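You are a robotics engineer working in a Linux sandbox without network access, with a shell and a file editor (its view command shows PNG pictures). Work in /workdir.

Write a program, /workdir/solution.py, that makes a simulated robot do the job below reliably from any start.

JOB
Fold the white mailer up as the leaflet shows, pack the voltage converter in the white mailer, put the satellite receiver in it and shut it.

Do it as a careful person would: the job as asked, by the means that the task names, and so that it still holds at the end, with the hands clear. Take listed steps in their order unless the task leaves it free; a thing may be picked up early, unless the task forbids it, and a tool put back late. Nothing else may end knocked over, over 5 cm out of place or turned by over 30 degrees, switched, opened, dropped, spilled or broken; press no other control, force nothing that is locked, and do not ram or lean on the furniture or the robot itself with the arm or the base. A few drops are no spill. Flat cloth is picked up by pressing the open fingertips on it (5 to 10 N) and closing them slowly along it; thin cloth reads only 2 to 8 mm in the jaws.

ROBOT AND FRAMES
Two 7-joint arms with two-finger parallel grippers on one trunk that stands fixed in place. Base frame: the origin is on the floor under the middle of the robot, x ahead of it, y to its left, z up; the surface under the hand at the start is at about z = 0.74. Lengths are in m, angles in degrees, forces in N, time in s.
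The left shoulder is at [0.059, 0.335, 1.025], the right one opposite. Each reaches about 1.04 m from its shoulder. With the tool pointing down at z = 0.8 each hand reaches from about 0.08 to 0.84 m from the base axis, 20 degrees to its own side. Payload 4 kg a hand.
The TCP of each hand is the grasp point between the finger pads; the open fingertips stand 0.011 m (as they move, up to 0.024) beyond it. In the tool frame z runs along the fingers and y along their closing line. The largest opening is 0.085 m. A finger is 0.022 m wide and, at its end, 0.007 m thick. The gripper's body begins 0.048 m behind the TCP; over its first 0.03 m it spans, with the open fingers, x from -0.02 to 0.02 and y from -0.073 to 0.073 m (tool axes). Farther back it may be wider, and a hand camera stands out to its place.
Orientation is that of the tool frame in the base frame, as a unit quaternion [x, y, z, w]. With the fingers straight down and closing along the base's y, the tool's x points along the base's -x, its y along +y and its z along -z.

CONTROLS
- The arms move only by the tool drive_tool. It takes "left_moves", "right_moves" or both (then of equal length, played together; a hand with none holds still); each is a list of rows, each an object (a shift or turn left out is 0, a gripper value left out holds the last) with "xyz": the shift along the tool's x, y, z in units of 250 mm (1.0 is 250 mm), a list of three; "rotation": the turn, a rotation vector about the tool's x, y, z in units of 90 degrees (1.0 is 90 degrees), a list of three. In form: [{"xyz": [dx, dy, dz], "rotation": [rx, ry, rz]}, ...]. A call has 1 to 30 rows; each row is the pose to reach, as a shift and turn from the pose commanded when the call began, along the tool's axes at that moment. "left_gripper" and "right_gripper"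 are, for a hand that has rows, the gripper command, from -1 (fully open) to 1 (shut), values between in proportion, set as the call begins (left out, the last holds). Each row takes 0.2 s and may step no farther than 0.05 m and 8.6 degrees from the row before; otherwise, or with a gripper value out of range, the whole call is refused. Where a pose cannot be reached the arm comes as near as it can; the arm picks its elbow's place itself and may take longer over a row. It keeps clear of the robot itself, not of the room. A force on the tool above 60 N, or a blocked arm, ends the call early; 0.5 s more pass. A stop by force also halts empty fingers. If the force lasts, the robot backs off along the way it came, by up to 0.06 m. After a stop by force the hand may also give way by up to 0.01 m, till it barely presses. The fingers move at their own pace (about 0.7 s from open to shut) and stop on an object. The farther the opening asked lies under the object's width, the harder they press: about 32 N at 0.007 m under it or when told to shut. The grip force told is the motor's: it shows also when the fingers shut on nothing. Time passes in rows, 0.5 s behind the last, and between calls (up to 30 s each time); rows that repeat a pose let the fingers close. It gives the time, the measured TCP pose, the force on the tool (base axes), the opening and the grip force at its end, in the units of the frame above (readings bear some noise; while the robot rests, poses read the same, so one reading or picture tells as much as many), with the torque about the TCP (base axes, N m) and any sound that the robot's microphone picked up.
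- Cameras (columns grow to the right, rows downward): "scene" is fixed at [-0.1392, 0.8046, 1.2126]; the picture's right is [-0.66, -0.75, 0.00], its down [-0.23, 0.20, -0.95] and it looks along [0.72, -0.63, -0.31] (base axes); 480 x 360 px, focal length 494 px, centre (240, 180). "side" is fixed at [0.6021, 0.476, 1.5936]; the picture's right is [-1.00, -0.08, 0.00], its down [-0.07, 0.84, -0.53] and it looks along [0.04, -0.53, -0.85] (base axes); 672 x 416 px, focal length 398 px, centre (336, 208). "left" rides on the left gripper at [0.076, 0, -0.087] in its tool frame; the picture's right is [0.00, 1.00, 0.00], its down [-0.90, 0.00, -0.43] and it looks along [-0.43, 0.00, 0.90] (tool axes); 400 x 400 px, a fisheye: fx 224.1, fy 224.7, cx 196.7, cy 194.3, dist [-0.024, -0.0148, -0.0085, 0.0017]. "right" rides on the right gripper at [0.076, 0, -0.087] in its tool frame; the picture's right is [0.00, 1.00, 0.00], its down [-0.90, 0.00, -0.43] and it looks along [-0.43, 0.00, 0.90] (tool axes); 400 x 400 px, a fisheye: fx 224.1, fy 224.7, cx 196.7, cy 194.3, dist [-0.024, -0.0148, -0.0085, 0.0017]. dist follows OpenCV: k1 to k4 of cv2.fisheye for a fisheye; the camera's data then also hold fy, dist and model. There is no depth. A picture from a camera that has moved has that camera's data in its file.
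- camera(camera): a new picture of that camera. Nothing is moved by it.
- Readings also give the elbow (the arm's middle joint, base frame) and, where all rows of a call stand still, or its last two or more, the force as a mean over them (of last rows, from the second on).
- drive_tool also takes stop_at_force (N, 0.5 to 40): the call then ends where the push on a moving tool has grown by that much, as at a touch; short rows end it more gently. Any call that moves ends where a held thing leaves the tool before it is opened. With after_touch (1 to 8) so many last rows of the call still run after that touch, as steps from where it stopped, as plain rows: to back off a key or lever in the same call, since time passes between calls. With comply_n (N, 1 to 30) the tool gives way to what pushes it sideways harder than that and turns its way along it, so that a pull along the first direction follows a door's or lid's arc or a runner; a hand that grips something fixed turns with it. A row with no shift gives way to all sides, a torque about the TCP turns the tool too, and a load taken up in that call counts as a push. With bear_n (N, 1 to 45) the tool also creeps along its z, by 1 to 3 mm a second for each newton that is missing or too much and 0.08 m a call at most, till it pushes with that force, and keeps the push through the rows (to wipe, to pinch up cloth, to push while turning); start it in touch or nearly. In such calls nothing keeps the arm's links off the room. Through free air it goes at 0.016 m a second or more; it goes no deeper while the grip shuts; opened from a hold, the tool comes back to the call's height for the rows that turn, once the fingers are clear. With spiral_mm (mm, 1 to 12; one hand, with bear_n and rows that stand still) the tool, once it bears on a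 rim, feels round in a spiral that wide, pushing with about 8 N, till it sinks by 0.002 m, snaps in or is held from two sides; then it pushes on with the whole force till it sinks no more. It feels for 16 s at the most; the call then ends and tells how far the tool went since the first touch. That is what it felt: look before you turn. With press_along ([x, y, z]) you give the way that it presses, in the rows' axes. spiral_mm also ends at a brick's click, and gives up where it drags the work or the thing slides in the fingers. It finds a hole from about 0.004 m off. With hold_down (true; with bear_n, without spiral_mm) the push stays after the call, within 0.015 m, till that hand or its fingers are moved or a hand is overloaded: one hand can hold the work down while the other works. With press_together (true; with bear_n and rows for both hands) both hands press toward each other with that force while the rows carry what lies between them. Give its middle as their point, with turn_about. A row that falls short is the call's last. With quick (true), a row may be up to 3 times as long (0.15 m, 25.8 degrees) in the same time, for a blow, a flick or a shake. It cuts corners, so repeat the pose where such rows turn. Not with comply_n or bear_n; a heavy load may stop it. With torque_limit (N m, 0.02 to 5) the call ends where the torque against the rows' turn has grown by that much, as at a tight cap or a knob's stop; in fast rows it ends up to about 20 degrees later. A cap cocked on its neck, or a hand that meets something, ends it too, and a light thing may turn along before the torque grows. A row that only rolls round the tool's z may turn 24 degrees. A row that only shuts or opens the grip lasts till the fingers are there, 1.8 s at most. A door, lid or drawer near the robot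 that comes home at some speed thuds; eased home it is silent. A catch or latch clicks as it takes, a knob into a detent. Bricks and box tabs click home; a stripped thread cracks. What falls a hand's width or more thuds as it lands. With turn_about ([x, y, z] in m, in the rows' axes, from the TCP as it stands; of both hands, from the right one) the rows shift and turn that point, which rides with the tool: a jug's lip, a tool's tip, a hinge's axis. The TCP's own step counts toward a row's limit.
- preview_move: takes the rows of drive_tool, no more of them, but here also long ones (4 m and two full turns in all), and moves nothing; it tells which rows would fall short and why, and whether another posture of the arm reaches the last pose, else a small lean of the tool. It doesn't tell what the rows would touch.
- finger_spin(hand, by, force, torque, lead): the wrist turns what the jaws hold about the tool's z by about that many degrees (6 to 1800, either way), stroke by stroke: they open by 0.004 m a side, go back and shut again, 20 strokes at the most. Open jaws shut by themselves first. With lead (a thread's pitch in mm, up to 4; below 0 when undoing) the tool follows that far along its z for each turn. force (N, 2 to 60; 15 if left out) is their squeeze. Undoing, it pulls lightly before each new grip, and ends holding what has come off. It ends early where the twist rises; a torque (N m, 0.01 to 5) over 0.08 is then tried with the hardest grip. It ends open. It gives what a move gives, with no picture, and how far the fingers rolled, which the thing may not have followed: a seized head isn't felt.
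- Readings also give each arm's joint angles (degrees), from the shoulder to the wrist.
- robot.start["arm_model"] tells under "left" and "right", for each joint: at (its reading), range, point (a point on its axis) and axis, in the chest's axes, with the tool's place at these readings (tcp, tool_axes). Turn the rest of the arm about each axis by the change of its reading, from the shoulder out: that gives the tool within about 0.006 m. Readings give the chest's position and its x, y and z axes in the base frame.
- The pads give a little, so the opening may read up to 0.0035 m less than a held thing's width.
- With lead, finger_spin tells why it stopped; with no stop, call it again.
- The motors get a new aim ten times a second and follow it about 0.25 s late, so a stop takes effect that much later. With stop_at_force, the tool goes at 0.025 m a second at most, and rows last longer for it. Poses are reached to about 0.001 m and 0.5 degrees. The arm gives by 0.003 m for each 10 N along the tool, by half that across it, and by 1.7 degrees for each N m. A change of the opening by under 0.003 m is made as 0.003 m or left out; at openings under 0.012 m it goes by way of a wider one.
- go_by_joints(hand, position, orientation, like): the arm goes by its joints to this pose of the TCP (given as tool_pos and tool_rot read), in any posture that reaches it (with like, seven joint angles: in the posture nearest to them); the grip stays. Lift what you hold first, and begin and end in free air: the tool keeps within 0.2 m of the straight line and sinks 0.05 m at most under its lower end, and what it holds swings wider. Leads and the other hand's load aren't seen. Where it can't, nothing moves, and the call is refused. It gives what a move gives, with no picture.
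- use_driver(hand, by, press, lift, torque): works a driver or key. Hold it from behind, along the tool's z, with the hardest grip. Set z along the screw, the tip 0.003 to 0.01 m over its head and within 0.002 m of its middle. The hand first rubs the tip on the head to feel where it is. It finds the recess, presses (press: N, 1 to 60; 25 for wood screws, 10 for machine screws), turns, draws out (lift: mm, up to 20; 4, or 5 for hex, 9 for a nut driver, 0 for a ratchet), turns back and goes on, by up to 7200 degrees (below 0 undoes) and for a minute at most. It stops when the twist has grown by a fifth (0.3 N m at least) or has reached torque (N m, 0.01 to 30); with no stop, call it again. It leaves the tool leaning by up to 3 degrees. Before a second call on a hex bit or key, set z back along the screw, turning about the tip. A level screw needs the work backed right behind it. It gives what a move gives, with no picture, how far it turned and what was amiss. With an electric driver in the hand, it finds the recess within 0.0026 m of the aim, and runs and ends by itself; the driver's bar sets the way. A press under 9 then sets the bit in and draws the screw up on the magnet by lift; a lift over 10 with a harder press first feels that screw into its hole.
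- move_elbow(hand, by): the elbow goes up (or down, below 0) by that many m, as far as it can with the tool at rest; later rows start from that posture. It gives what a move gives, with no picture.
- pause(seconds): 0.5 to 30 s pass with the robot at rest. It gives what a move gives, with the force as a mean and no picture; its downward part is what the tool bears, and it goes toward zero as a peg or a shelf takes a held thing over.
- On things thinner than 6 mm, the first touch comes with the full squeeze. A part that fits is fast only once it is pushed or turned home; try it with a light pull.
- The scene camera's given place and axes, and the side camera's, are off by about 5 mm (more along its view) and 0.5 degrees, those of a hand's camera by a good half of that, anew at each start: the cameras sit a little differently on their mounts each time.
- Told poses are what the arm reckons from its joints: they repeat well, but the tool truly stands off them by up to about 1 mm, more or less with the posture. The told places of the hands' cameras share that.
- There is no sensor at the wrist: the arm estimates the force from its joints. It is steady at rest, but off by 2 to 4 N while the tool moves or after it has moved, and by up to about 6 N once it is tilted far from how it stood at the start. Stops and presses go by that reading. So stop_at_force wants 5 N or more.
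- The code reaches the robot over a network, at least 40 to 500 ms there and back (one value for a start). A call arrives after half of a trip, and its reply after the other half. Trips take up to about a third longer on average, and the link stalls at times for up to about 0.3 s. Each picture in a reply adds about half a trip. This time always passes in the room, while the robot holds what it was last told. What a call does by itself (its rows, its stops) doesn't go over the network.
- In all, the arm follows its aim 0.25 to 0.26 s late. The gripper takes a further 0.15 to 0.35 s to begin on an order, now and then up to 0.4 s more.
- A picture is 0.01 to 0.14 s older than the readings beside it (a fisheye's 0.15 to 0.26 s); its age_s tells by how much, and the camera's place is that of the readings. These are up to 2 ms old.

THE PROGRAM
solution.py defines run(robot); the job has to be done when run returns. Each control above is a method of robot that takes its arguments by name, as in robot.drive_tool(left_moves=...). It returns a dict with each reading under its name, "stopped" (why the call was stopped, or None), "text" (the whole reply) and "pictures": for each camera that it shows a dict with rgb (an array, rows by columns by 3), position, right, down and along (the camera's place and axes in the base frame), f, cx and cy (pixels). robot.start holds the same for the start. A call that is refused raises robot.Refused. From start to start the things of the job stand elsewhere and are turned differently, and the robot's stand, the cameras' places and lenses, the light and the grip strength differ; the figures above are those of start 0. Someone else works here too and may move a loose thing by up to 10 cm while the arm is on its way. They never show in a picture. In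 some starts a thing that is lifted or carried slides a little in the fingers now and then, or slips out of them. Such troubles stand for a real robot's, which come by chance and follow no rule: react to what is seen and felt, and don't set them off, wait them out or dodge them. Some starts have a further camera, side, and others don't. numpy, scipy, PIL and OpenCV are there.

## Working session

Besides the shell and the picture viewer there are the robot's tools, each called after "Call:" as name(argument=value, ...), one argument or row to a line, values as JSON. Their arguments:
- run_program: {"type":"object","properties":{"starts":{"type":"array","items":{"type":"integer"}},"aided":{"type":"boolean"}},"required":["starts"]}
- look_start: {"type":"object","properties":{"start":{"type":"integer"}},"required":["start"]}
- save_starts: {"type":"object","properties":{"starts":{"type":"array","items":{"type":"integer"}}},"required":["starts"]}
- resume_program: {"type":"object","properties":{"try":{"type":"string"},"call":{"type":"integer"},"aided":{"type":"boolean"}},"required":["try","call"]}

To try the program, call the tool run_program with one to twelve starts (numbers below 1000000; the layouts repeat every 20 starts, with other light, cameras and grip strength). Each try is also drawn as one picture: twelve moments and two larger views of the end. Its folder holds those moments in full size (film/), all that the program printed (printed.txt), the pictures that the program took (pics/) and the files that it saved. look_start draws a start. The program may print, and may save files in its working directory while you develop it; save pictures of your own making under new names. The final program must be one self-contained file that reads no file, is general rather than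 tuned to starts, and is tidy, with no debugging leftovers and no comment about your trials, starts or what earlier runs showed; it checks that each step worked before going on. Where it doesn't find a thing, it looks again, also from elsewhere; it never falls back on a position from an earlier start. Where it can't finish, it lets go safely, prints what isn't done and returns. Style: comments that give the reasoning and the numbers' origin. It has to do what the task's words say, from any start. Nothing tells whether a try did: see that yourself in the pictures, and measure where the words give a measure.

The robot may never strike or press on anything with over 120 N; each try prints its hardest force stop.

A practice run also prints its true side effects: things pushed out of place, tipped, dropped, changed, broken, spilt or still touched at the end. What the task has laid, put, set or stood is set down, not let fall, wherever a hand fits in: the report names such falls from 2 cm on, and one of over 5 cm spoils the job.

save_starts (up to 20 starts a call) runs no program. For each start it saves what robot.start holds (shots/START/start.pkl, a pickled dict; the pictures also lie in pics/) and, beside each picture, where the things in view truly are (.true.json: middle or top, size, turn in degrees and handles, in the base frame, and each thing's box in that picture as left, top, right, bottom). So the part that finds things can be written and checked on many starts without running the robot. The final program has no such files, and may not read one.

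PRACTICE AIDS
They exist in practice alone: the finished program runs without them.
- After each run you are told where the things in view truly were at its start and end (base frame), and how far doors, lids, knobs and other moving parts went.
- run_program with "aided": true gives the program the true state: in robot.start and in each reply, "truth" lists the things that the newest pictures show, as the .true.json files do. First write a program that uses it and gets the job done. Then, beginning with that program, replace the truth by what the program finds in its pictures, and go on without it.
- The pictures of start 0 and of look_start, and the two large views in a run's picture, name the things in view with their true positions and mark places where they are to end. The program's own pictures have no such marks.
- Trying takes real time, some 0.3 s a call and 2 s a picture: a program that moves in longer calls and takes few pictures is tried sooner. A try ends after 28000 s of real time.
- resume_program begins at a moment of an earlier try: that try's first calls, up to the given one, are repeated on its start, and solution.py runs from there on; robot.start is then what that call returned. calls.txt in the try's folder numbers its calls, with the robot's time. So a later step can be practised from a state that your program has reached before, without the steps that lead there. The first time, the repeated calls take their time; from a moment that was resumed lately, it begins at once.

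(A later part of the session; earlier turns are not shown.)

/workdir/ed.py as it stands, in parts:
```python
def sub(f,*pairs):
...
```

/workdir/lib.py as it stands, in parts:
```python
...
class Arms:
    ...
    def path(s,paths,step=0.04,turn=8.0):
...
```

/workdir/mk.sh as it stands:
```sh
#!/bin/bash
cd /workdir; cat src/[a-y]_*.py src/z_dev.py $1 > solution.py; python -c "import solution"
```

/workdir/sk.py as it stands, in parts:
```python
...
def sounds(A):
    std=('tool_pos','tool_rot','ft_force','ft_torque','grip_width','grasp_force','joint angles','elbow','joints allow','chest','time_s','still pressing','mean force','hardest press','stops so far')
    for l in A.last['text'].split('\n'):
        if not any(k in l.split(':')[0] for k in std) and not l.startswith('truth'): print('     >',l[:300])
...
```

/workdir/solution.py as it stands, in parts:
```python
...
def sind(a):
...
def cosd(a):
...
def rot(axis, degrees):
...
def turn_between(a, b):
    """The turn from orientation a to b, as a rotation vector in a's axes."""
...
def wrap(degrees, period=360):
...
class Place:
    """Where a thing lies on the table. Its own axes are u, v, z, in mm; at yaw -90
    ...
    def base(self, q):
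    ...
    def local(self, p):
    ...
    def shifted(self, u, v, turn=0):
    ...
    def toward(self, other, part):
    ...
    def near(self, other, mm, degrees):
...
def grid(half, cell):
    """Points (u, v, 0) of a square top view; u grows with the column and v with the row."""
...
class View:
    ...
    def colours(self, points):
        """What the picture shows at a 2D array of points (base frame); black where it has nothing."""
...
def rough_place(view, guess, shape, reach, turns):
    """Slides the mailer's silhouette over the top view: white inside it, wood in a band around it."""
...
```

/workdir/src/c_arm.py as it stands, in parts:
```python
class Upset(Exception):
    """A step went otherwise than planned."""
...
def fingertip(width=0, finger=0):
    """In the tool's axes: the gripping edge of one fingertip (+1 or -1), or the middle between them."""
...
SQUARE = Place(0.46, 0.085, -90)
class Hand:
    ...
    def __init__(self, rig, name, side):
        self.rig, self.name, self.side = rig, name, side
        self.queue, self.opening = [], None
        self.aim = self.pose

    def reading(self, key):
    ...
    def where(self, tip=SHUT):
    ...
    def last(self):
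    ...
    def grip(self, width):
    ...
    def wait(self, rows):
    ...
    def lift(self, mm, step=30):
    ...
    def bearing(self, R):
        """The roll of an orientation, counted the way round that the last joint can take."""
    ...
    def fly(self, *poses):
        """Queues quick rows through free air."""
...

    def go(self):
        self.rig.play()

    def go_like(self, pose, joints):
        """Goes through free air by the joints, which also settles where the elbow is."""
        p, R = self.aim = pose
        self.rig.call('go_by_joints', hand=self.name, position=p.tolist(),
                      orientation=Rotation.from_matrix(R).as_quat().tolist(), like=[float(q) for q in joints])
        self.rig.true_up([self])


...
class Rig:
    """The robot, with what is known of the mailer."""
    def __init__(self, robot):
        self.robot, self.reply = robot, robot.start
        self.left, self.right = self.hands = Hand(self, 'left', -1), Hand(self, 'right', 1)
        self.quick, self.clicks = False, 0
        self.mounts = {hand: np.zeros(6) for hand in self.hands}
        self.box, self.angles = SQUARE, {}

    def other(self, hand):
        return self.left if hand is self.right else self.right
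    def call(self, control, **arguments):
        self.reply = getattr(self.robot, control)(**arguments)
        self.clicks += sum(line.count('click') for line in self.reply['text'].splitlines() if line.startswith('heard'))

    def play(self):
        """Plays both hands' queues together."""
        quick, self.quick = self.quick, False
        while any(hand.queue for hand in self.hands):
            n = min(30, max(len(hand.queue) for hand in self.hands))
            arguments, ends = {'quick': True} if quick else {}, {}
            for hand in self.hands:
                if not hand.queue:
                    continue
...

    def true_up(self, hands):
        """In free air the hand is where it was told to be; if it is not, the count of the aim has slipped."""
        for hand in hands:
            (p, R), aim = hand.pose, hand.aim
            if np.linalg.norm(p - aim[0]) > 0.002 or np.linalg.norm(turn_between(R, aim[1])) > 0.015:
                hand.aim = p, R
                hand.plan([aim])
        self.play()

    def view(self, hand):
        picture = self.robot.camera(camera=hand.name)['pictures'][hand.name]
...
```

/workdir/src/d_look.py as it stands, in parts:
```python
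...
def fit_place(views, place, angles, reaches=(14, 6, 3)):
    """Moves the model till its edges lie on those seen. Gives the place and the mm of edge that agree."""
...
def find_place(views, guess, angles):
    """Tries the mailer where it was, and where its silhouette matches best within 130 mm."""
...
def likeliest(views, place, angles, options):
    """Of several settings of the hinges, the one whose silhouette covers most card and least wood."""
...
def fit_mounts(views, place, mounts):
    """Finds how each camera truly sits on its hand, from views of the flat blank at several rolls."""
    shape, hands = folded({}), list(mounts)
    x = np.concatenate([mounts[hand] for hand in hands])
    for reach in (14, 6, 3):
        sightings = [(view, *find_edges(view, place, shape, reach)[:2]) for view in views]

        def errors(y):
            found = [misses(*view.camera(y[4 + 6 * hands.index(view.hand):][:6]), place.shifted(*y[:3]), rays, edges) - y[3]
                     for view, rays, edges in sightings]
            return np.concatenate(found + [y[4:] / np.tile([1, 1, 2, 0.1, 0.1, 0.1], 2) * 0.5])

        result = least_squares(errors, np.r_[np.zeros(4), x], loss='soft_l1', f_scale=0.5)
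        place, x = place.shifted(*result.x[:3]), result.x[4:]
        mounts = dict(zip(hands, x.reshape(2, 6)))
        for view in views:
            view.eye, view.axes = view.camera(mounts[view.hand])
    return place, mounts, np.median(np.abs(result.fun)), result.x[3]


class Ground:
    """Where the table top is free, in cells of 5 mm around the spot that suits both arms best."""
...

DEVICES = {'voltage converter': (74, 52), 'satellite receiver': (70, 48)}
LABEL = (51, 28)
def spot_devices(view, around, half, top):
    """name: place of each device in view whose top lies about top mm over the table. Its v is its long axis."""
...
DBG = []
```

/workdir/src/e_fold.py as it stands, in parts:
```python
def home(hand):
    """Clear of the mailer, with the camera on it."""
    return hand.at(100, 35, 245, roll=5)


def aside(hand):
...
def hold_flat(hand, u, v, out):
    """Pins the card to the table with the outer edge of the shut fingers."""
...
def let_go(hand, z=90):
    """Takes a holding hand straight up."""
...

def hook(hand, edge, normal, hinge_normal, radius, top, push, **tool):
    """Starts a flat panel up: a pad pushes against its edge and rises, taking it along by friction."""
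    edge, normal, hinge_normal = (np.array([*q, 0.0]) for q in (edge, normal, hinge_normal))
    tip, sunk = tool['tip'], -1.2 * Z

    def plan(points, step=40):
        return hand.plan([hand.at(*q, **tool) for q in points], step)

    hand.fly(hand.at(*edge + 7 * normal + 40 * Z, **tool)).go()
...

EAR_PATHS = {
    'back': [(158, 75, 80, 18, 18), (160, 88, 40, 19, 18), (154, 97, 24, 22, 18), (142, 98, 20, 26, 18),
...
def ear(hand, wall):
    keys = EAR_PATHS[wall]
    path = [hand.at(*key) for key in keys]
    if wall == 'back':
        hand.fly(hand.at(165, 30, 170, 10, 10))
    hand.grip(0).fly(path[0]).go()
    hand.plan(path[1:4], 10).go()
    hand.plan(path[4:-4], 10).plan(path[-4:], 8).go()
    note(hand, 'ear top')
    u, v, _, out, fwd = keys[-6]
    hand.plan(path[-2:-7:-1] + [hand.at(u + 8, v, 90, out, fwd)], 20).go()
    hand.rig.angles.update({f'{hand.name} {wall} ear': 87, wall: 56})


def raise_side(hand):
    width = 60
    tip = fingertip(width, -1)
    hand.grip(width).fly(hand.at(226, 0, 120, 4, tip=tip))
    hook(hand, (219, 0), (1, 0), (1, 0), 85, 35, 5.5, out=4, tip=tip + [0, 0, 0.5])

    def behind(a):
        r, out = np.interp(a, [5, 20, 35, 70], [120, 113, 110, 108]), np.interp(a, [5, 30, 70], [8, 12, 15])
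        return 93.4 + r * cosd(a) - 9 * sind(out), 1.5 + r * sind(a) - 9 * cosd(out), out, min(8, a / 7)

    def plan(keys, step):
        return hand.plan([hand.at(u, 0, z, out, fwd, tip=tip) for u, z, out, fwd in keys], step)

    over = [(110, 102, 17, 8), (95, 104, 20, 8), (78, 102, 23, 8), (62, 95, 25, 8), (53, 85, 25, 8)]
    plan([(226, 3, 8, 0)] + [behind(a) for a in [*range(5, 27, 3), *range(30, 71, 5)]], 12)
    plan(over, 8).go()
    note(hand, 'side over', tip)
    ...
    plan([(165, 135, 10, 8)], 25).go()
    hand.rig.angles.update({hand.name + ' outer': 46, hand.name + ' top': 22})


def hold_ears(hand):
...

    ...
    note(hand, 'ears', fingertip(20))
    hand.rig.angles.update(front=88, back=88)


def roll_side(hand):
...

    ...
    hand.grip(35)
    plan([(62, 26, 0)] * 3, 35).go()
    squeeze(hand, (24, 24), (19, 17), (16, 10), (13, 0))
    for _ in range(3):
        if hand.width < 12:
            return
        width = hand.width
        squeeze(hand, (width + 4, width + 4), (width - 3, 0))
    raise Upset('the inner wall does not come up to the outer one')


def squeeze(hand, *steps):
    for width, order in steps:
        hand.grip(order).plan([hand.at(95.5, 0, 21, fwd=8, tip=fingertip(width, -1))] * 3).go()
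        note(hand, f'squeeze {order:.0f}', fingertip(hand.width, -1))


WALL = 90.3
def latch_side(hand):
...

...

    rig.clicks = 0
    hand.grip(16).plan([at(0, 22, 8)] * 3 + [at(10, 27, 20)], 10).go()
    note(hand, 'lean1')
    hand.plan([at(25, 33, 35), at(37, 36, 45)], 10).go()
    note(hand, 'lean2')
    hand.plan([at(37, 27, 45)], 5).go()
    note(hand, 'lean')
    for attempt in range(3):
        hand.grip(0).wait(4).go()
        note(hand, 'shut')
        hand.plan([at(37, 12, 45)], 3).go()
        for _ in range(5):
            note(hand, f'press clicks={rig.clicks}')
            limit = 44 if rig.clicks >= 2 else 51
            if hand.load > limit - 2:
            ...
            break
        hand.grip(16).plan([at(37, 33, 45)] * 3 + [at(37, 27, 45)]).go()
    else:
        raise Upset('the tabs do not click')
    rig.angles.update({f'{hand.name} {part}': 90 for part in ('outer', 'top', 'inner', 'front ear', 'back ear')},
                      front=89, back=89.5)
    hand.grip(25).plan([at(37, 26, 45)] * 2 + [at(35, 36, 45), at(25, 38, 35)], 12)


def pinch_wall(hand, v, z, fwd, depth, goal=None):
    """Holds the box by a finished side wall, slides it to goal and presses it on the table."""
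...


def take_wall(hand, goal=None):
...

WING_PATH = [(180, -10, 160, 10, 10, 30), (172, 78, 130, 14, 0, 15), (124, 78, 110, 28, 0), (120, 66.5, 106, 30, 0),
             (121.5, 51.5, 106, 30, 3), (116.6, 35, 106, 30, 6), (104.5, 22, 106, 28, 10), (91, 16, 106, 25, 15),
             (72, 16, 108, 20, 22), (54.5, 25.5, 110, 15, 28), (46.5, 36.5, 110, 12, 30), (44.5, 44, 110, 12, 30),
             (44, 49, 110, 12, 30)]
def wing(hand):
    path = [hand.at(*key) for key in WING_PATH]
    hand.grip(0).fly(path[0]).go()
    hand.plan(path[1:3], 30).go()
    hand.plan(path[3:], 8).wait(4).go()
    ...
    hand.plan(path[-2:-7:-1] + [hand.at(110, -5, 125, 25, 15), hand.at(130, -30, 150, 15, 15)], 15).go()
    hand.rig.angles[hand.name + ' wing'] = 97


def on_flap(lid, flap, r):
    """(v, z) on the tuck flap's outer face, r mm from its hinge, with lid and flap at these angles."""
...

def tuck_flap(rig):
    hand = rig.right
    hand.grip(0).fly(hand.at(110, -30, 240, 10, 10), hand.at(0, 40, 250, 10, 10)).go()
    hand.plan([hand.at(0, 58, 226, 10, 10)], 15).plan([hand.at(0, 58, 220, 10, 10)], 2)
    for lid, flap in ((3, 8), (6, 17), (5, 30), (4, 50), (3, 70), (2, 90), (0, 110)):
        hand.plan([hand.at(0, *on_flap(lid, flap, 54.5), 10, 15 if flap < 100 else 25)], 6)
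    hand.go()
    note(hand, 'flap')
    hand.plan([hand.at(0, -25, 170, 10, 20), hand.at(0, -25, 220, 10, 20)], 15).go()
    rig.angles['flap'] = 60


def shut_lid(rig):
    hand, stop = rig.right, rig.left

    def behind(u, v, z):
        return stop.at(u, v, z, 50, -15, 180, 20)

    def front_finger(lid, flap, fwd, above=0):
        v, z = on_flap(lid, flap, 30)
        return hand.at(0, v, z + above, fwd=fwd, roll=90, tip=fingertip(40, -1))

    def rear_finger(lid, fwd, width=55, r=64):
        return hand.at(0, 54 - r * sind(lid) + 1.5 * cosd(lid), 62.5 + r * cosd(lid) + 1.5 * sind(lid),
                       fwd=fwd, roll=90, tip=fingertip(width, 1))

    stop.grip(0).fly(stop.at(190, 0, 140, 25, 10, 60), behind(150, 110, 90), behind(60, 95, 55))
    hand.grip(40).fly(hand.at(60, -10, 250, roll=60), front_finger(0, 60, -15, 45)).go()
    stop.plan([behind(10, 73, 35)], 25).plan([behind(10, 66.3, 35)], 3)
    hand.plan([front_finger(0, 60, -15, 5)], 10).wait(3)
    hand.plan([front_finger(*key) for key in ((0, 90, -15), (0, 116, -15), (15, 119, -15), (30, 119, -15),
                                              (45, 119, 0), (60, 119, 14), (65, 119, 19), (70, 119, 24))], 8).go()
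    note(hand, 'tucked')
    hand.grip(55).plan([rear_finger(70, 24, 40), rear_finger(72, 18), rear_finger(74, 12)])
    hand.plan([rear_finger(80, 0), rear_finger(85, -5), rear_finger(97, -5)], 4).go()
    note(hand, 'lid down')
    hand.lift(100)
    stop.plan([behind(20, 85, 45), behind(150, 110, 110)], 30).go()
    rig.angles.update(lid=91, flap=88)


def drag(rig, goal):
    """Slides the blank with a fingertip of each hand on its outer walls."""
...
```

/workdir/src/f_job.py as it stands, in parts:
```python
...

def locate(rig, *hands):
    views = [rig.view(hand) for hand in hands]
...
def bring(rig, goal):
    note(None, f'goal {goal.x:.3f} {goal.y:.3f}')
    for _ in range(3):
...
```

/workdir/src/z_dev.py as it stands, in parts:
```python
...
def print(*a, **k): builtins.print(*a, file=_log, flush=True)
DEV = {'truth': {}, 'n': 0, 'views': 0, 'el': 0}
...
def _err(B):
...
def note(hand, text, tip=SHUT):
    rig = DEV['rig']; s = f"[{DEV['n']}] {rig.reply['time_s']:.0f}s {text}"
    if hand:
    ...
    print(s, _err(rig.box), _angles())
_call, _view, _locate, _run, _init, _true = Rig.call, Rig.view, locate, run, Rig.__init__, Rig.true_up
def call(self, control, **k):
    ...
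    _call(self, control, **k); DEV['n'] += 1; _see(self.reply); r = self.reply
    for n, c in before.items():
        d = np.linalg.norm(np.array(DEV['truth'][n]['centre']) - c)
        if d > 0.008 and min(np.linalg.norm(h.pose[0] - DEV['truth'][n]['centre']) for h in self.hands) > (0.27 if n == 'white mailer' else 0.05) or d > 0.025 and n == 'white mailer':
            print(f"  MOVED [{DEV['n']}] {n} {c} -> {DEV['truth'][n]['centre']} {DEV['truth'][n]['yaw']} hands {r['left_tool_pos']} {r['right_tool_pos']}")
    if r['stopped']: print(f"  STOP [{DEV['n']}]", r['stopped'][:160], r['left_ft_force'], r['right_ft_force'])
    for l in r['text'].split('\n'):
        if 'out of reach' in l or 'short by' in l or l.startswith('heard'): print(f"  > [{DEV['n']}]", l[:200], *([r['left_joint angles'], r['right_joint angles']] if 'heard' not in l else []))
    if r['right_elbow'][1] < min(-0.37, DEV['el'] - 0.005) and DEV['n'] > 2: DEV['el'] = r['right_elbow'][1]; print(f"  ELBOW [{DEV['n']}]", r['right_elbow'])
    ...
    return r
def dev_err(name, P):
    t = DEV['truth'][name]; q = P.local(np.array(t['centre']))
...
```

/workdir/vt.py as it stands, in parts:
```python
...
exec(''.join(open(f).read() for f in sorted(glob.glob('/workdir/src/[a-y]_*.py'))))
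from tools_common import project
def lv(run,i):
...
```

```bash
cd /workdir; cp -r src src_old; python - <<'E'
from ed import sub
def between(f,a,b,new):
    s=open('src/'+f).read(); i=s.index(a); j=s.index(b,i) if b else len(s); open('src/'+f,'w').write(s[:i]+new+s[j:])
# ---- arm
sub('c_arm.py',
'''        self.queue, self.opening = [], None
        self.aim = self.pose
''','''        self.queue, self.opening, self.carrying = [], None, False
        self.aim = self.pose
''',
'''    def go(self):
        self.rig.play()
''','''    def go(self):
        self.rig.play()

    def feel(self, pose):
        """Moves slowly toward a pose and tells whether something was touched on the way."""
        self.go()
        self.plan([pose], 5)
        return self.rig.play(stop_at_force=10)
''',
'''        p, R = self.aim = pose
        self.rig.call('go_by_joints', hand=self.name, position=p.tolist(),
                      orientation=Rotation.from_matrix(R).as_quat().tolist(), like=[float(q) for q in joints])
        self.rig.true_up([self])
''','''        p, R = pose
        try:
            self.rig.call('go_by_joints', hand=self.name, position=p.tolist(),
                          orientation=Rotation.from_matrix(R).as_quat().tolist(), like=[float(q) for q in joints])
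        except Upset:
            self.fly(pose).go()
        else:
            self.aim = pose
            self.rig.true_up([self])
''',
'''        self.reply = getattr(self.robot, control)(**arguments)
''','''        try:
            self.reply = getattr(self.robot, control)(**arguments)
        except self.robot.Refused as refusal:
            raise Upset(f'a move was refused: {refusal}')
''',
'''        self.box, self.angles = SQUARE, {}
''','''        self.box, self.angles = SQUARE, {}
        self.ground, self.views, self.tries = None, [], 0
''')
between('c_arm.py','    def play(self):','    def true_up','''    def play(self, **options):
        """Plays both hands' queues together. Tells whether they ended at an awaited touch."""
        quick, self.quick = self.quick, False
        while any(hand.queue for hand in self.hands):
            n = min(30, max(len(hand.queue) for hand in self.hands))
            arguments, moving = {'quick': True} if quick else dict(options), {}
            for hand in self.hands:
                if not hand.queue:
                    continue
                poses, (p0, R0) = (hand.queue + [hand.last] * n)[:n], hand.aim
                arguments[hand.name + '_moves'] = [
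                    {'xyz': (R0.T @ (p - p0) / 0.25).tolist(), 'rotation': (turn_between(R0, R) / (np.pi / 2)).tolist()}
                    for p, R in poses]
                if hand.opening is not None:
                    arguments[hand.name + '_gripper'], hand.opening = 1 - 2 * hand.opening / 85, None
                moving[hand] = poses
            self.call('drive_tool', **arguments)
            stopped = self.reply['stopped']
            # Fingers that slide off a wall count as having lost a load; that is no reason to give up.
            halted = stopped and ('left the tool' not in stopped or any(hand.carrying for hand in self.hands))
            for hand, poses in moving.items():
                rest, hand.queue, hand.aim = hand.queue, [], hand.pose if stopped else poses[-1]
                if not stopped:
                    hand.queue = rest[n:]
                elif not halted:
                    hand.plan(rest[np.argmin([np.linalg.norm(p - hand.aim[0]) for p, _ in poses]):], 20)
            if halted and not options:
                raise Upset(stopped)
            if halted:
                return True
            if quick and not any(hand.queue for hand in self.hands):
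                self.true_up(moving)
        return False

''')
sub('c_arm.py','''        self.play()

    def view''','''        self.play()

    def view''')
# ---- folds
sub('e_fold.py','hand.at(100, 35, 245, roll=5)','hand.at(100, 55, 245, roll=5)')
between('e_fold.py','def hook(','EAR_PATHS','''def hook(hand, edge, normal, hinge_normal, radius, top, push, more, **tool):
    """Starts a flat panel up: a pad pushes against its edge and rises, taking it along by friction."""
    edge, normal, hinge_normal = (np.array([*q, 0.0]) for q in (edge, normal, hinge_normal))
    tip, sunk, r = tool['tip'], -2.2 * Z, radius - 0.7 * push

    def plan(points, step=40):
        return hand.plan([hand.at(*q, **tool) for q in points], step)

    def arc(z):
        inward = np.sqrt(r * r - raised ** 2) - np.sqrt(r * r - z * z)
        return edge - (push + more * min(z / 50, 1)) * normal - inward * hinge_normal + (z - raised) * Z

    hand.fly(hand.at(*edge + 7 * normal + 40 * Z, **tool)).go()
    for attempt in range(3):
        plan([edge + 7 * normal + z * Z for z in (20, 10, 5, 2.5, 1, 0)] + [edge + 6 * normal + sunk] * 2)
        plan([edge - d * normal + sunk for d in [*np.arange(-4, push, 2), push]] + [edge - push * normal]).go()
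        aimed = -push
        for _ in range(3):
            lag = (hand.where(tip) - edge) @ normal - aimed
            if abs(lag - push) < 1.2:
                break
            aimed -= push - lag
            plan([edge + aimed * normal + sunk, edge + aimed * normal]).go()
        else:
            raise Upset('no edge was felt')
        note(hand, f'hook lag={lag:.1f} aimed={aimed:.1f}', tip)
        edge = edge + (aimed + lag) * normal
        raised, height = r * sind(4 * attempt), r * sind(top)
        plan([arc(z) for z in [*np.arange(raised + 1, raised + 10), *np.arange(raised + 10, 30, 2), *np.arange(max(30, raised + 10), height, 4), height]]).go()
        lag = (hand.where(tip) - arc(height)) @ hinge_normal
        note(hand, f'hooktop lag={lag:.1f}', tip)
        low = arc(max(r * sind(top * 0.3), raised))
        plan([arc(r * sind(top * 0.75)), arc(r * sind(top * 0.5)), low, low + (push + more + 7) * normal], 15)
        if lag > 1.2:
            return edge
        push += 1
    raise Upset('the edge slips off the pad')


def front_wall(rig):
    hand, u, length, hinge = rig.right, 30, 60.5, -54
    tool = dict(fwd=3, roll=90, tip=fingertip(85, -1))
    angle, rig.angles['front'] = rig.angles.get('front', 0), 68

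    def behind(a, back=0, up=0):
        if a < 90:
            return hand.at(u, hinge - (length - 3.5) * cosd(a) - back, length * sind(a) - 12 + up, **tool)
        r = length - 12
        return hand.at(u, hinge + 1 - r * cosd(a) - 1.5 * sind(a), 2.5 + r * sind(a) - 1.5 * cosd(a), **tool)

    start = max(14, angle - 6)
    hand.grip(85).fly(hand.at(u + 60, -125, 120, **tool))
    if angle < 12:
        hinge = hook(hand, (u, hinge - length), (0, -1), (0, -1), length, 32, 9, 3, **tool)[1] + length
    else:
        hand.fly(behind(start, 13, 50)).go()
    hand.plan([behind(start, 13, 1.5)] + [behind(a) for a in [*range(start, 138, 6), 140]], 10).go()
    note(hand, 'front fold', tool['tip'])
    hand.plan([behind(a) for a in range(140, 60, -12)] + [hand.at(u, -95, z, **tool) for z in (50, 100)], 20).go()


def back_wall(rig, top):
    hand, radius = rig.right, 150
    tool = dict(fwd=-3, roll=90, tip=fingertip(85, 1))
    angle, rig.angles['back'] = rig.angles.get('back', 0), 0.55 * top - 13

    def at(a, r, drop):
        return hand.at(114, 54 + r * cosd(a), r * sind(a) - drop, **tool)

    def behind(a):
        return at(a, radius - 0.5, 14) if a < 90 else at(a, radius - 14, 0)

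    start = max(8, angle - 6)
    hand.grip(85)
    if angle < 12:
        hand.fly(hand.at(130, 150, 130, yaw=-19, **tool))
        hook(hand, (108, 204.5), (sind(19), cosd(19)), (0, 1), radius + 0.5, 42, 5.5, 3, yaw=-19, **tool)
    else:
        hand.fly(at(start, radius + 8, -70)).go()
    hand.plan([at(start, radius + 10, 14)], 20)
    hand.plan([behind(a) for a in [*range(start, top, 5), top]], 15).go()
    note(hand, 'back fold', tool['tip'])
    low = top / 2 - 12
    hand.plan([behind(a) for a in np.arange(top, low, -8)] + [at(low, radius, 14), at(low, radius, -56)], 25).go()


''')
sub('e_fold.py',
'''    hook(hand, (219, 0), (1, 0), (1, 0), 85, 35, 5.5, out=4,''','''    hook(hand, (219, 0), (1, 0), (1, 0), 85, 35, 6.5, 1.5, out=4,''',
'''    hand.rig.angles.update({hand.name + ' outer': 46, hand.name + ' top': 22})
''','',
'''    hand.rig.angles.update({f'{hand.name} {wall} ear': 87, wall: 56})
''','',
'''    path = [hand.at(*key) for key in keys]
    if wall''','''    path = [hand.at(*key) for key in keys]
    hand.rig.angles.update({f'{hand.name} {wall} ear': 87, wall: 56})
    if wall''',
'''    hand.rig.angles.update(front=88, back=88)
''','',
'''    plan([(62, 26, 0)] * 3, 35).go()
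    squeeze(hand, (24, 24), (19, 17), (16, 10), (13, 0))
    for _ in range(3):
        if hand.width < 12:
            return
        width = hand.width
        squeeze(hand, (width + 4, width + 4), (width - 3, 0))
    raise Upset('the inner wall does not come up to the outer one')


def squeeze(hand, *steps):
    for width, order in steps:
        hand.grip(order).plan([hand.at(95.5, 0, 21, fwd=8, tip=fingertip(width, -1))] * 3).go()
        note(hand, f'squeeze {order:.0f}', fingertip(hand.width, -1))
''','''    plan([(62, 26, 0)] * 3, 35).go()


def squeeze_side(hand):
    steps = [(24, 24), (19, 17), (16, 10), (13, 0)]
    for _ in range(5):
        for width, order in steps:
            hand.grip(order).plan([hand.at(95.5, 0, 21, fwd=8, tip=fingertip(width, -1))] * 3).go()
        note(hand, f'squeeze', fingertip(hand.width, -1))
        if hand.width < 7:
            raise Upset('the side wall is not between the fingers')
        if hand.width < 12:
            return
        steps = [(hand.width + 4, hand.width + 4), (hand.width - 3, 0)]
    raise Upset('the inner wall does not come up to the outer one')
''',
'''    rig.clicks = 0
    hand.grip(16).plan([at(0, 22, 8)] * 3 + [at(10, 27, 20)], 10).go()
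    note(hand, 'lean1')
    hand.plan([at(25, 33, 35), at(37, 36, 45)], 10).go()
    note(hand, 'lean2')
    hand.plan([at(37, 27, 45)], 5).go()
    note(hand, 'lean')
    for attempt in range(3):
        hand.grip(0).wait(4).go()
        note(hand, 'shut')
''','''    hand.grip(16).plan([at(0, 22, 8)] * 3 + [at(10, 27, 20), at(25, 33, 35), at(37, 36, 45)], 10)
    for _ in range(3):
        hand.plan([at(37, 27, 45)], 5).go()
        hand.grip(0).wait(4).go()
        note(hand, 'shut')
''',
'''            note(hand, f'press clicks={rig.clicks}')
''','',
'''        hand.grip(16).plan([at(37, 33, 45)] * 3 + [at(37, 27, 45)]).go()
    else:
        raise Upset('the tabs do not click')
    rig.angles.update({f'{hand.name} {part}': 90 for part in ('outer', 'top', 'inner', 'front ear', 'back ear')},
                      front=89, back=89.5)
    hand.grip(25).plan([at(37, 26, 45)] * 2 + [at(35, 36, 45), at(25, 38, 35)], 12)
''','''        hand.grip(16).plan([at(37, 33, 45)] * 3)
    hand.go()
    hand.grip(25).plan([at(37, 26, 45)] * 2 + [at(35, 36, 45), at(25, 38, 35)], 12)
    hand.plan([at(5, 70, 30), at(-30, 125, 20)], 25).go()
''',
'''    hand.rig.angles[hand.name + ' wing'] = 97
''','',
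'''    path = [hand.at(*key) for key in WING_PATH]
''','''    path = [hand.at(*key) for key in WING_PATH]
    hand.rig.angles[hand.name + ' wing'] = 94
''')
between('e_fold.py','def pinch_wall','WING_PATH','''def take_wall(hand, goal, depth, v=-10, z=42, fwd=22):
    """Pinches a finished side wall, slides the box to goal and presses it on the table."""
    rig = hand.rig
    hand.grip(35).fly(hand.at(WALL, -40, 125, fwd=22)).go()
    hand.plan([hand.at(WALL, -22, 74, fwd=22)], 30)
    if hand.feel(hand.at(WALL, -14, 50, fwd=22)):
        raise Upset('a finger came down on the wall')
    hand.plan([hand.at(WALL, v, z, fwd=fwd)], 20).go()
    hand.grip(0).wait(1).go()
    if not 7 < hand.width < 12:
        raise Upset('the wall is not between the fingers')
    hand.plan([hand.at(WALL, v, z, fwd=fwd, place=rig.box.toward(goal, k / 4)) for k in range(1, 5)], 15)
    rig.box = goal
    hand.lift(-depth, 3).go()
    note(hand, 'pinch')


def leave_wall(hand, depth):
    hand.lift(depth, 4).go()
    hand.grip(28).wait(3).plan([hand.at(WALL, -20, 68, fwd=22), hand.at(WALL, -40, 125, fwd=22)], 30).go()


''')
between('e_fold.py','def tuck_flap','def drag','''def tuck_flap(rig):
    hand = rig.right
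    start, rig.angles['flap'] = rig.angles.get('flap', 0), 56
    v, z = on_flap(0, start, 54.5)
    deeper = 3.5 + 2 * rig.tries
    hand.grip(0).fly(hand.at(110, -30, 240, 10, 10), hand.at(0, 40, 250, 10, 10)).go()
    hand.plan([hand.at(0, v + 1, z + 5, 10, 10)], 15).plan([hand.at(0, v, z - deeper, 10, 10)], 2)
    for lid, flap in ((3, 8), (6, 17), (5, 30), (4, 50), (3, 70), (2, 90), (0, 110)):
        v, z = on_flap(lid, flap, 54.5)
        if flap > start:
            hand.plan([hand.at(0, v, z - deeper * (flap < 60), 10, 15 if flap < 100 else 25)], 6)
    hand.go()
    note(hand, 'flap')
    hand.plan([hand.at(0, -25, 170, 10, 20), hand.at(0, -25, 220, 10, 20)], 15).go()


def shut_lid(rig):
    hand, stop = rig.right, rig.left
    lid, flap = rig.angles.get('lid', 0), rig.angles['flap'] + 4

    def behind(u, v, z):
        return stop.at(u, v, z, 50, -15, 180, 20)

    def front_finger(lid, flap, above=0):
        v, z = on_flap(lid, flap, 30)
        return hand.at(0, v, z + above, fwd=np.interp(lid, [30, 70], [-15, 24]), roll=90, tip=fingertip(40, -1))

    def rear_finger(lid, fwd, width=55, r=64):
        return hand.at(0, 54 - r * sind(lid) + 1.5 * cosd(lid), 62.5 + r * cosd(lid) + 1.5 * sind(lid),
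                       fwd=fwd, roll=90, tip=fingertip(width, 1))

    stop.grip(0).fly(stop.at(190, 0, 140, 25, 10, 60), behind(150, 110, 90), behind(60, 95, 55))
    hand.grip(40).fly(hand.at(60, -10, 250, roll=60), front_finger(lid, flap, 45)).go()
    stop.plan([behind(10, 73, 35)], 25).plan([behind(10, 66.3, 35)], 3)
    hand.plan([front_finger(lid, flap, 5)], 10).wait(3)
    hand.plan([front_finger(lid, a) for a in (30, 60, 90, 116) if a > flap], 8)
    hand.plan([front_finger(a, 119) for a in (15, 30, 45, 60, 65, 70) if a > lid], 8).go()
    note(hand, 'tucked')
    rig.angles.update(lid=91, flap=88)
    hand.grip(55).plan([rear_finger(70, 24, 40), rear_finger(72, 18), rear_finger(74, 12)])
    hand.plan([rear_finger(80, 0), rear_finger(85, -5), rear_finger(97, -5)], 4).go()
    note(hand, 'lid down')
    hand.lift(100)
    stop.plan([behind(20, 85, 45), behind(150, 110, 110)], 30).go()
    stop.fly(stop.at(190, 0, 160, 25, 10, 60))


''')
E
cat > src/f_pack.py <<'E'


def elbow_in(hand, pose):
    """Joint angles like those that reach this pose with the elbow leaning inward."""
    (x, y, _), R = pose
    heading = np.degrees(np.arctan2(y + 0.335, x - 0.12))
    return [heading + 20, 35, 30, 100, -12, 45, 190 - hand.bearing(R) - heading]


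def facing(thing):
    return Place(thing.x, thing.y, wrap(thing.yaw + 185, 180) - 185)


def find_device(hand, name):
    for x, y in ((0.52, -0.24), (0.66, -0.24), (0.42, -0.24), (0.58, -0.33)):
        spot = Place(x, y, -90)
        pose = hand.at(0, 0, 280, roll=30, place=spot)
        hand.go_like(pose, elbow_in(hand, pose))
        thing = spot_devices(hand.rig.view(hand), spot, 330, 26).get(name)
        if thing:
            return facing(thing)
    raise Upset(f'the {name} is not to be seen')


def pick(hand, name):
    """Takes a device across its width, with the fingertips 5 mm above its underside."""
    width = DEVICES[name][1]
    tip, thing = fingertip(width), find_device(hand, name)
    for _ in range(3):
        pose = hand.at(0, 30, 120, fwd=10, tip=tip, place=thing)
        hand.go_like(pose, elbow_in(hand, pose))
        guess, thing = thing, spot_devices(hand.rig.view(hand), thing, 170, 26).get(name)
        if not thing:
            raise Upset(f'the {name} is no longer where it was')
        thing = facing(thing)
        if thing.near(guess, 25, 20):
            break
    note(None, 'device ' + dev_err(name, thing))
    hand.plan([hand.at(0, 0, z, fwd=10, tip=tip, place=thing) for z in (60, 36)], 30)
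    hand.feel(hand.at(0, 0, -4, fwd=10, tip=tip, place=thing))
    ground = hand.where(fingertip(hand.width))[2] - 2
    note(hand, f'felt {ground:.1f}', fingertip(hand.width))
    if ground > 18:
        raise Upset(f'a finger came down on the {name}')
    hand.plan([hand.at(0, 0, max(ground, 0) + 6, fwd=10, tip=tip, place=thing)], 5).go()
    hand.grip(0).wait(1).go()
    note(hand, 'gripped')
    if abs(hand.width - width) > 3:
        raise Upset(f'the fingers missed the {name}')
    hand.carrying = True
    hand.plan([hand.at(0, 0, 52, fwd=10, tip=tip, place=thing)], 20).go()


def lay_in(hand, name, u, tilt):
    rig, width = hand.rig, DEVICES[name][1]
    tip = fingertip(width)

    def at(part, v, z):
        p, R = hand.at(u * part, v, z, fwd=10, tip=tip)
        R = rig.box.axes @ rot(Y, tilt) @ rig.box.axes.T @ R
        return rig.box.base([u * part, v, z]) - R @ tip / 1000, R

    z = 9 + width / 2 * sind(abs(tilt))
    hand.plan([hand.at(180, -12, 92, fwd=10, tip=tip), hand.at(100, -12, 92, fwd=10, tip=tip), at(0.6, -8, 92)])
    hand.plan([at(0.7, -2, 60), at(1, 3, 35), at(1, 3, z + 4), at(1, 3, z)], 20).go()
    note(hand, 'set ' + dev_err(name, rig.box), tip)
    if abs(hand.width - width) > 3:
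        raise Upset(f'the {name} slipped out')
    hand.carrying = False
    hand.grip(width + 5).wait(2).go()
    hand.plan([at(0.95, 3, 35), at(0.7, -2, 60), at(0.6, -8, 110), hand.at(120, -30, 160, fwd=10, tip=tip)], 30).go()


def lies_in(views, box, u):
    """A device's label and rim stand out from the box's plain floor."""
    contrasts = []
    for view in views:
        light = np.log(view.colours(box.base(grid(30, 1)[:, 8:-8] + [u, 3, 21])).sum(-1) + 10)
        contrasts.append((cv2.GaussianBlur(light, (0, 0), 1) - cv2.GaussianBlur(light, (0, 0), 5)).std())
    note(None, f'contrast {np.round(contrasts, 3)}')
    return max(contrasts) > 0.035
E
rm src/f_job.py; cat > src/g_job.py <<'E'


POSTURES = {'left': [-10, 10, -30, 110, 15, 45, 135], 'right': [20, 10, -25, 100, 30, 50, 100]}
BAND, BLANK, FRONT, UPRIGHT = (245, -60, 60), (150, -60, 295), (150, -140, 0), (150, -60, 200)


def overview(hand, place):
    return hand.at(170, 50, 290, fwd=28, roll=20, place=place)


def look(rig):
    """Finds the mailer anew with both cameras; from higher up if it is not seen from home."""
    lost = False
    for _ in range(5):
        for hand in rig.hands:
            hand.fly(overview(hand, rig.box) if lost else home(hand))
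        rig.play()
        rig.views = [rig.view(hand) for hand in rig.hands]
        box, support = find_place(rig.views, rig.box, rig.angles)
        note(None, f'look {support:.0f} {_err(box)} before')
        steady, lost = box.near(rig.box, 15, 6) and not lost, support < 60
        if not lost:
            rig.box = box
            if steady:
                return
    raise Upset('the mailer is not to be seen')


def glance(rig, hand):
    """Makes sure, with the free hand's camera, that the mailer did not move before it was held."""
    box, support = fit_place([rig.view(hand)], rig.box, rig.angles)
    note(None, f'glance {support:.0f} {_err(box)} before')
    if support > 40 and box.near(rig.box, 10, 5):
        rig.box = box
    elif support > 40 or rig.tries == 0:
        raise Upset('the mailer has moved')


def judge(rig, *options):
    """Notes which of these settings of the hinges the last look shows, and gives its number."""
    best = likeliest(rig.views, rig.box, rig.angles, options)
    rig.angles.update(best)
    note(None, f'judge {best} {np.sort(DBG[-1])[-1] - np.sort(DBG[-1])[-2]:.0f}')
    return options.index(best)


def bring(rig, *room):
    """Slides the mailer, while its side walls lie flat, to where there is this room around it."""
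    goal = rig.ground.spot(*room)
    for _ in range(4):
        if rig.box.near(goal, 14, 3):
            break
        drag(rig, rig.box.toward(goal, 1.1))
        look(rig)
    note(None, f'goal {goal.x:.3f} {goal.y:.3f}')


def station(rig, y):
    return Place(rig.ground.spot(UPRIGHT).x, y, -90)


def shift(rig, hand, y):
    """Slides the box by a finished side wall, unless it is near enough to this station."""
    if not rig.box.near(station(rig, y), 20, 4):
        take_wall(hand, station(rig, y), 0)
        leave_wall(hand, 0)
        look(rig)


def find_mailer(rig):
    spot = SQUARE.shifted(*[(0, 0), (0, 110), (-80, 40), (80, 40)][rig.tries % 4])
    for hand in rig.hands:
        hand.go_like(overview(hand, spot), POSTURES[hand.name])
    views = [rig.view(hand) for hand in rig.hands]
    box, support = fit_place(views, rough_place(views, spot, {}, 250, range(-180, 180, 6)), {})
    note(None, f'survey {support:.0f} {_err(box)}')
    if support < 120:
        raise Upset('the mailer is not to be seen')
    rig.box, rig.ground = box, Ground(views, box)


def calibrate(rig):
    bring(rig, BAND, BLANK, FRONT)
    views = []
    for key in ((130, -10, 200, 0, 0, 170), (150, 60, 170, 0, 0, 90), (150, -20, 200, 0, 10, 10)):
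        for hand in rig.hands:
            hand.fly(hand.at(*key))
        rig.play()
        views += [rig.view(hand) for hand in rig.hands]
    box, mounts, spread = fit_mounts(views, find_place(views[-2:], rig.box, {})[0], rig.mounts)
    note(None, f'calibrated {spread:.2f} {_err(box)}')
    if spread > 0.9:
        raise Upset('the pictures of the mailer do not agree')
    rig.box, rig.mounts = box, mounts


def stands(rig, wall, least):
    judge(rig, *[{wall: angle} for angle in range(0, 91, 3)])
    return rig.angles[wall] >= least


def fold_front(rig):
    bring(rig, BAND, BLANK, FRONT)
    hold_flat(rig.left, 25, 30, 35)
    glance(rig, rig.right)
    front_wall(rig)
    let_go(rig.left)


def fold_back(rig, top, hold):
    bring(rig, BAND, BLANK)
    hold_flat(rig.left, *hold)
    glance(rig, rig.right)
    back_wall(rig, top)
    let_go(rig.left)


def fold_ears(rig, hand):
    holder = rig.other(hand)
    bring(rig, BAND, UPRIGHT)
    hold_flat(holder, *((20, 0, 35) if holder is rig.left else (40, 0, 10)))
    glance(rig, hand)
    for wall in ('back', 'front'):
        if not rig.angles.get(f'{hand.name} {wall} ear'):
            ear(hand, wall)
    let_go(holder, 110)


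def are_folded(rig, *names):
    return all([judge(rig, {name: 0}, {name: 90}) for name in names])


def side_states(hand):
    """A side wall flat, sprung back from being raised, and rolled over the ears."""
    states = [{f'{hand.name} {part}': angle for part, angle in zip(('outer', 'top', 'inner'), angles)}
              for angles in ((0, 0, 0), (46, 22, 5), (90, 90, 90))]
    states[2].update(front=90, back=90)
    return states


def fold_side(rig, hand):
    holder, (_, raised, rolled) = rig.other(hand), side_states(hand)
    outer = rig.angles.get(hand.name + ' outer', 0)
    if outer < 90:
        rig.clicks = 0
    if hand is rig.left:
        take_wall(holder, station(rig, 0.03), 8, 0, 30, 10)
    elif outer == 0:
        bring(rig, BAND, UPRIGHT)
        hold_flat(holder, 40, 0, 10)
    glance(rig, hand)
    if outer == 0:
        rig.angles.update(raised)
        raise_side(hand)
    if hand is rig.right:
        if outer == 0:
            let_go(holder, 110)
        hold_ears(holder)
    rig.angles.update(rolled)
    if outer < 90:
        roll_side(hand)
    else:
        hand.grip(35).fly(hand.at(80, -20, 125, fwd=8)).go()
        hand.plan([hand.at(80, 0, 75, fwd=8), hand.at(80, 0, 26, fwd=8)], 15).go()
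    squeeze_side(hand)
    latch_side(hand)
    if hand is rig.right:
        let_go(holder, 110)
    else:
        leave_wall(holder, 8)


def is_latched(rig, hand):
    return judge(rig, *side_states(hand)) == 2 and rig.clicks >= 2


def pack(rig, name, u, tilt):
    hand, width = rig.right, DEVICES[name][1]
    shift(rig, hand, 0.03)
    hand.grip(width + 22).fly(hand.at(230, -20, 240, roll=30)).go()
    pick(hand, name)
    hand.fly(hand.at(190, -15, 52, fwd=10, tip=fingertip(width))).go()
    note(hand, 'carried ' + dev_err(name, Place(*hand.pose[0][:2], -90)))
    rig.view(hand)
    rig.box, support = find_place([rig.view(rig.left)], rig.box, rig.angles)
    rig.left.fly(aside(rig.left)).go()
    lay_in(hand, name, u, tilt)
    hand.go_like(home(hand), [20, 30, -20, 85, 15, 65, 130])


def fold_wing(rig, hand):
    holder = rig.other(hand)
    take_wall(holder, station(rig, 0.03 if hand is rig.left else 0.14), 6)
    hand.fly(home(hand)).go()
    glance(rig, hand)
    wing(hand)
    hand.fly(aside(hand))
    leave_wall(holder, 6)


def fold_flap(rig):
    take_wall(rig.left, station(rig, 0.14), 6)
    glance(rig, rig.right)
    tuck_flap(rig)
    rig.right.fly(aside(rig.right))
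    leave_wall(rig.left, 6)


def shut(rig):
    if rig.angles.get('lid', 0) < 10:
        shift(rig, rig.left, 0.07)
    shut_lid(rig)


def is_shut(rig):
    ajar = [dict(lid=lid, flap=flap) for lid in range(0, 73, 8) for flap in (-40, 0, 30, 56, 90, 120)]
    return judge(rig, dict(lid=91, flap=88), *ajar) == 0


def back_off(rig):
    """Sets down or lets go of what is held and takes the hands straight up, a holding one last."""
    rig.quick = False
    for hand in rig.hands:
        hand.queue = []
    for hand in sorted(rig.hands, key=lambda hand: hand.load):
        carrying, hand.carrying = hand.carrying, False
        if carrying and hand.width > 40:
            p, R = hand.aim
            hand.feel((p - Z * hand.where(fingertip(hand.width))[2] / 1000, R))
        if hand.width > 2 and hand.reading('grasp_force') > 5:
            hand.grip(min(hand.width + 10, 85)).wait(3).go()
        height = hand.where()[2]
        if height < 220:
            hand.lift(15, 8).lift(225 - height).go()


def achieve(rig, work, done):
    """Does a step and looks at the result, up to four times."""
    trouble = 'it does not look right'
    for rig.tries in range(4):
        try:
            work()
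            if not done:
                return
        except Upset as upset:
            trouble = upset
            note(None, f'UPSET {upset}'[:150])
            back_off(rig)
        if rig.ground:
            look(rig)
        if done and done():
            return
        note(None, 'RETRY')
    raise Upset(trouble)


def steps(rig):
    left, right = rig.hands
    yield 'find the mailer', lambda: find_mailer(rig), None
    yield 'measure it', lambda: calibrate(rig), None
    yield 'fold up the front wall', lambda: fold_front(rig), lambda: stands(rig, 'front', 54)
    yield 'raise the back wall', lambda: fold_back(rig, 100, (20, -25, 35)), lambda: stands(rig, 'back', 24)
    yield 'crease it', lambda: fold_back(rig, 146, (190, -10, 20)), lambda: stands(rig, 'back', 54)
    for hand in (right, left):
        yield (f'fold in the {hand.name} ears', lambda hand=hand: fold_ears(rig, hand),
               lambda hand=hand: are_folded(rig, f'{hand.name} back ear', f'{hand.name} front ear'))
    for hand in (right, left):
        yield f'lock the {hand.name} side wall', lambda hand=hand: fold_side(rig, hand), lambda hand=hand: is_latched(rig, hand)
    for name, u, tilt in (('voltage converter', -37, 13), ('satellite receiver', 36, -12)):
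        yield (f'pack the {name}', lambda name=name, u=u, tilt=tilt: pack(rig, name, u, tilt),
               lambda u=u: lies_in(rig.views, rig.box, u))
    for hand in (left, right):
        yield (f'fold in the {hand.name} wing', lambda hand=hand: fold_wing(rig, hand),
               lambda hand=hand: are_folded(rig, hand.name + ' wing'))
    yield 'fold the tuck flap', lambda: fold_flap(rig), lambda: judge(rig, dict(flap=0), dict(flap=25), dict(flap=56)) == 2
    yield 'shut the lid', lambda: shut(rig), lambda: is_shut(rig)


def run(robot):
    rig = Rig(robot)
    to_do = list(steps(rig))
    try:
        while to_do:
            note(None, '== ' + to_do[0][0])
            achieve(rig, *to_do[0][1:])
            del to_do[0]
        print('The mailer is folded, packed and shut.')
    except Upset as upset:
        print(f'Stopped: {upset}. Not done: ' + ', '.join(what for what, *_ in to_do) + '.')
E
python - <<'E'
import sys; sys.path.insert(0,'/workdir')
from ed import sub
sub('d_look.py','np.median(np.abs(result.fun)), result.x[3]','np.median(np.abs(result.fun))')
s=open('/workdir/src/z_dev.py').read()
a=s.index('def locate'); b=s.index('def dev_err'); s=s[:a]+s[b:]
s=s.replace("_call, _view, _locate, _run, _init, _true = Rig.call, Rig.view, locate, run, Rig.__init__, Rig.true_up","_call, _view, _run, _init, _true = Rig.call, Rig.view, run, Rig.__init__, Rig.true_up")
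a=s.index("    for n, c in before.items():"); b=s.index("    if r['stopped']")
s=s[:a]+'''    for n, c in before.items():
        t = DEV['truth'][n]; d = np.linalg.norm(np.array(t['centre']) - c)
        if t['n'] != DEV['n'] or d < 0.012: continue
        if n == 'white mailer' and min(np.linalg.norm(self.box.origin[:2] - t['centre'][:2]), np.linalg.norm(sum(h.pose[0][:2] for h in self.hands) / 2 - t['centre'][:2])) < 0.02: continue
        if n != 'white mailer' and (min(np.linalg.norm(h.pose[0] - t['centre']) for h in self.hands) < 0.03 or np.linalg.norm(self.box.origin[:2] - t['centre'][:2]) < 0.06): continue
        print(f"  MOVED [{DEV['n']}] {n} {c} -> {t['centre']} {t['yaw']} hands {r['left_tool_pos']} {r['right_tool_pos']}")
'''+s[b:]
s=s.replace("    rig = DEV['rig']; s = f\"[{DEV['n']}]","    rig = DEV['rig']; s = f\"[{DEV['n']}/{DEV['views'] - 1}]")
open('/workdir/src/z_dev.py','w').write(s)
E
./mk.sh; python -m pyflakes solution.py 2>&1 | head; cat > t30.py <<'E'
from vt import *
def note(h,t): print(t,end=' ')
for run in('064_start26','064_start27'):
  for i in(34,44,47):
    V=[lv(run,i),lv(run,i+1)]
    for u in(-37,36): lies_in([v for v,_ in V],V[0][1]['T'],u)
    print()
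  for i in (39,43):
    v,d=lv(run,i)
    for u in(-37,36): lies_in([v],d['T'],u)
    print()
  for i in (38,42):
    v,d=lv(run,i); DBG.clear(); P=d['B'].shifted(190,-15); f=spot_devices(v,P,100,67); print({k:np.round(P.local(p.origin)[:2],1).tolist()+[round(p.yaw)] for k,p in f.items()},[x[1:] for x in DBG])
E
python t30.py
```

```text
python3.13: No module named pyflakesTraceback (most recent call last):
  File "/workdir/t30.py", line 6, in <module>
    for u in(-37,36): lies_in([v for v,_ in V],V[0][1]['T'],u)
                      ~~~~~~~^^^^^^^^^^^^^^^^^^^^^^^^^^^^^^^^^
  File "<string>", line 1023, in lies_in
NameError: name 'note' is not defined. Did you mean: 'None'?
```

```bash
cd /workdir; sed -i "s/^from tools_common import project/from tools_common import project\ndef note(h,t,*a): print(t,end=' ')/" vt.py; python t30.py; wc -l src/*
```

```text
contrast [0.016 0.017] contrast [0.014 0.014] 
contrast [0.049 0.063] contrast [0.138 0.135] 
contrast [0.059 0.066] contrast [0.139 0.132] 
contrast [0.015] contrast [0.011] 
contrast [0.045] contrast [0.011] 
{} []
{} []
contrast [0.015 0.014] contrast [0.014 0.012] 
contrast [0.069 0.06 ] contrast [0.167 0.125] 
contrast [0.073 0.071] contrast [0.161 0.124] 
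contrast [0.014] contrast [0.011] 
contrast [0.058] contrast [0.012] 
{} []
{} []
  102 src/a_geo.py
  153 src/b_vis.py
  199 src/c_arm.py
  133 src/d_look.py
  356 src/e_fold.py
   81 src/f_pack.py
  289 src/g_job.py
   87 src/z_dev.py
 1400 total
```

```bash
cd /workdir; sed -i 's/max(contrasts) > 0.035/max(contrasts) > 0.03/' src/f_pack.py; ./mk.sh; python - <<'E'
# crude check for undefined global names
import ast,builtins,importlib,dis,types,solution
def walk(c):
    for i in dis.get_instructions(c):
        if i.opname in('LOAD_GLOBAL',) and not hasattr(solution,i.argval) and not hasattr(builtins,i.argval): print(c.co_name,i.argval)
    for k in c.co_consts:
        if isinstance(k,types.CodeType): walk(k)
walk(compile(open('solution.py').read(),'s','exec'))
E
cat > chk.py <<'E'
import builtins,dis,types,solution
def walk(c):
    for i in dis.get_instructions(c):
        if i.opname in('LOAD_GLOBAL',) and not hasattr(solution,i.argval) and not hasattr(builtins,i.argval): print('UNDEFINED',c.co_name,i.argval)
    for k in c.co_consts:
        if isinstance(k,types.CodeType): walk(k)
walk(compile(open('solution.py').read(),'s','exec'))
E
sed -i 's/python -c "import solution"/python chk.py/' mk.sh; ./mk.sh
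```

```text
(no output)
```

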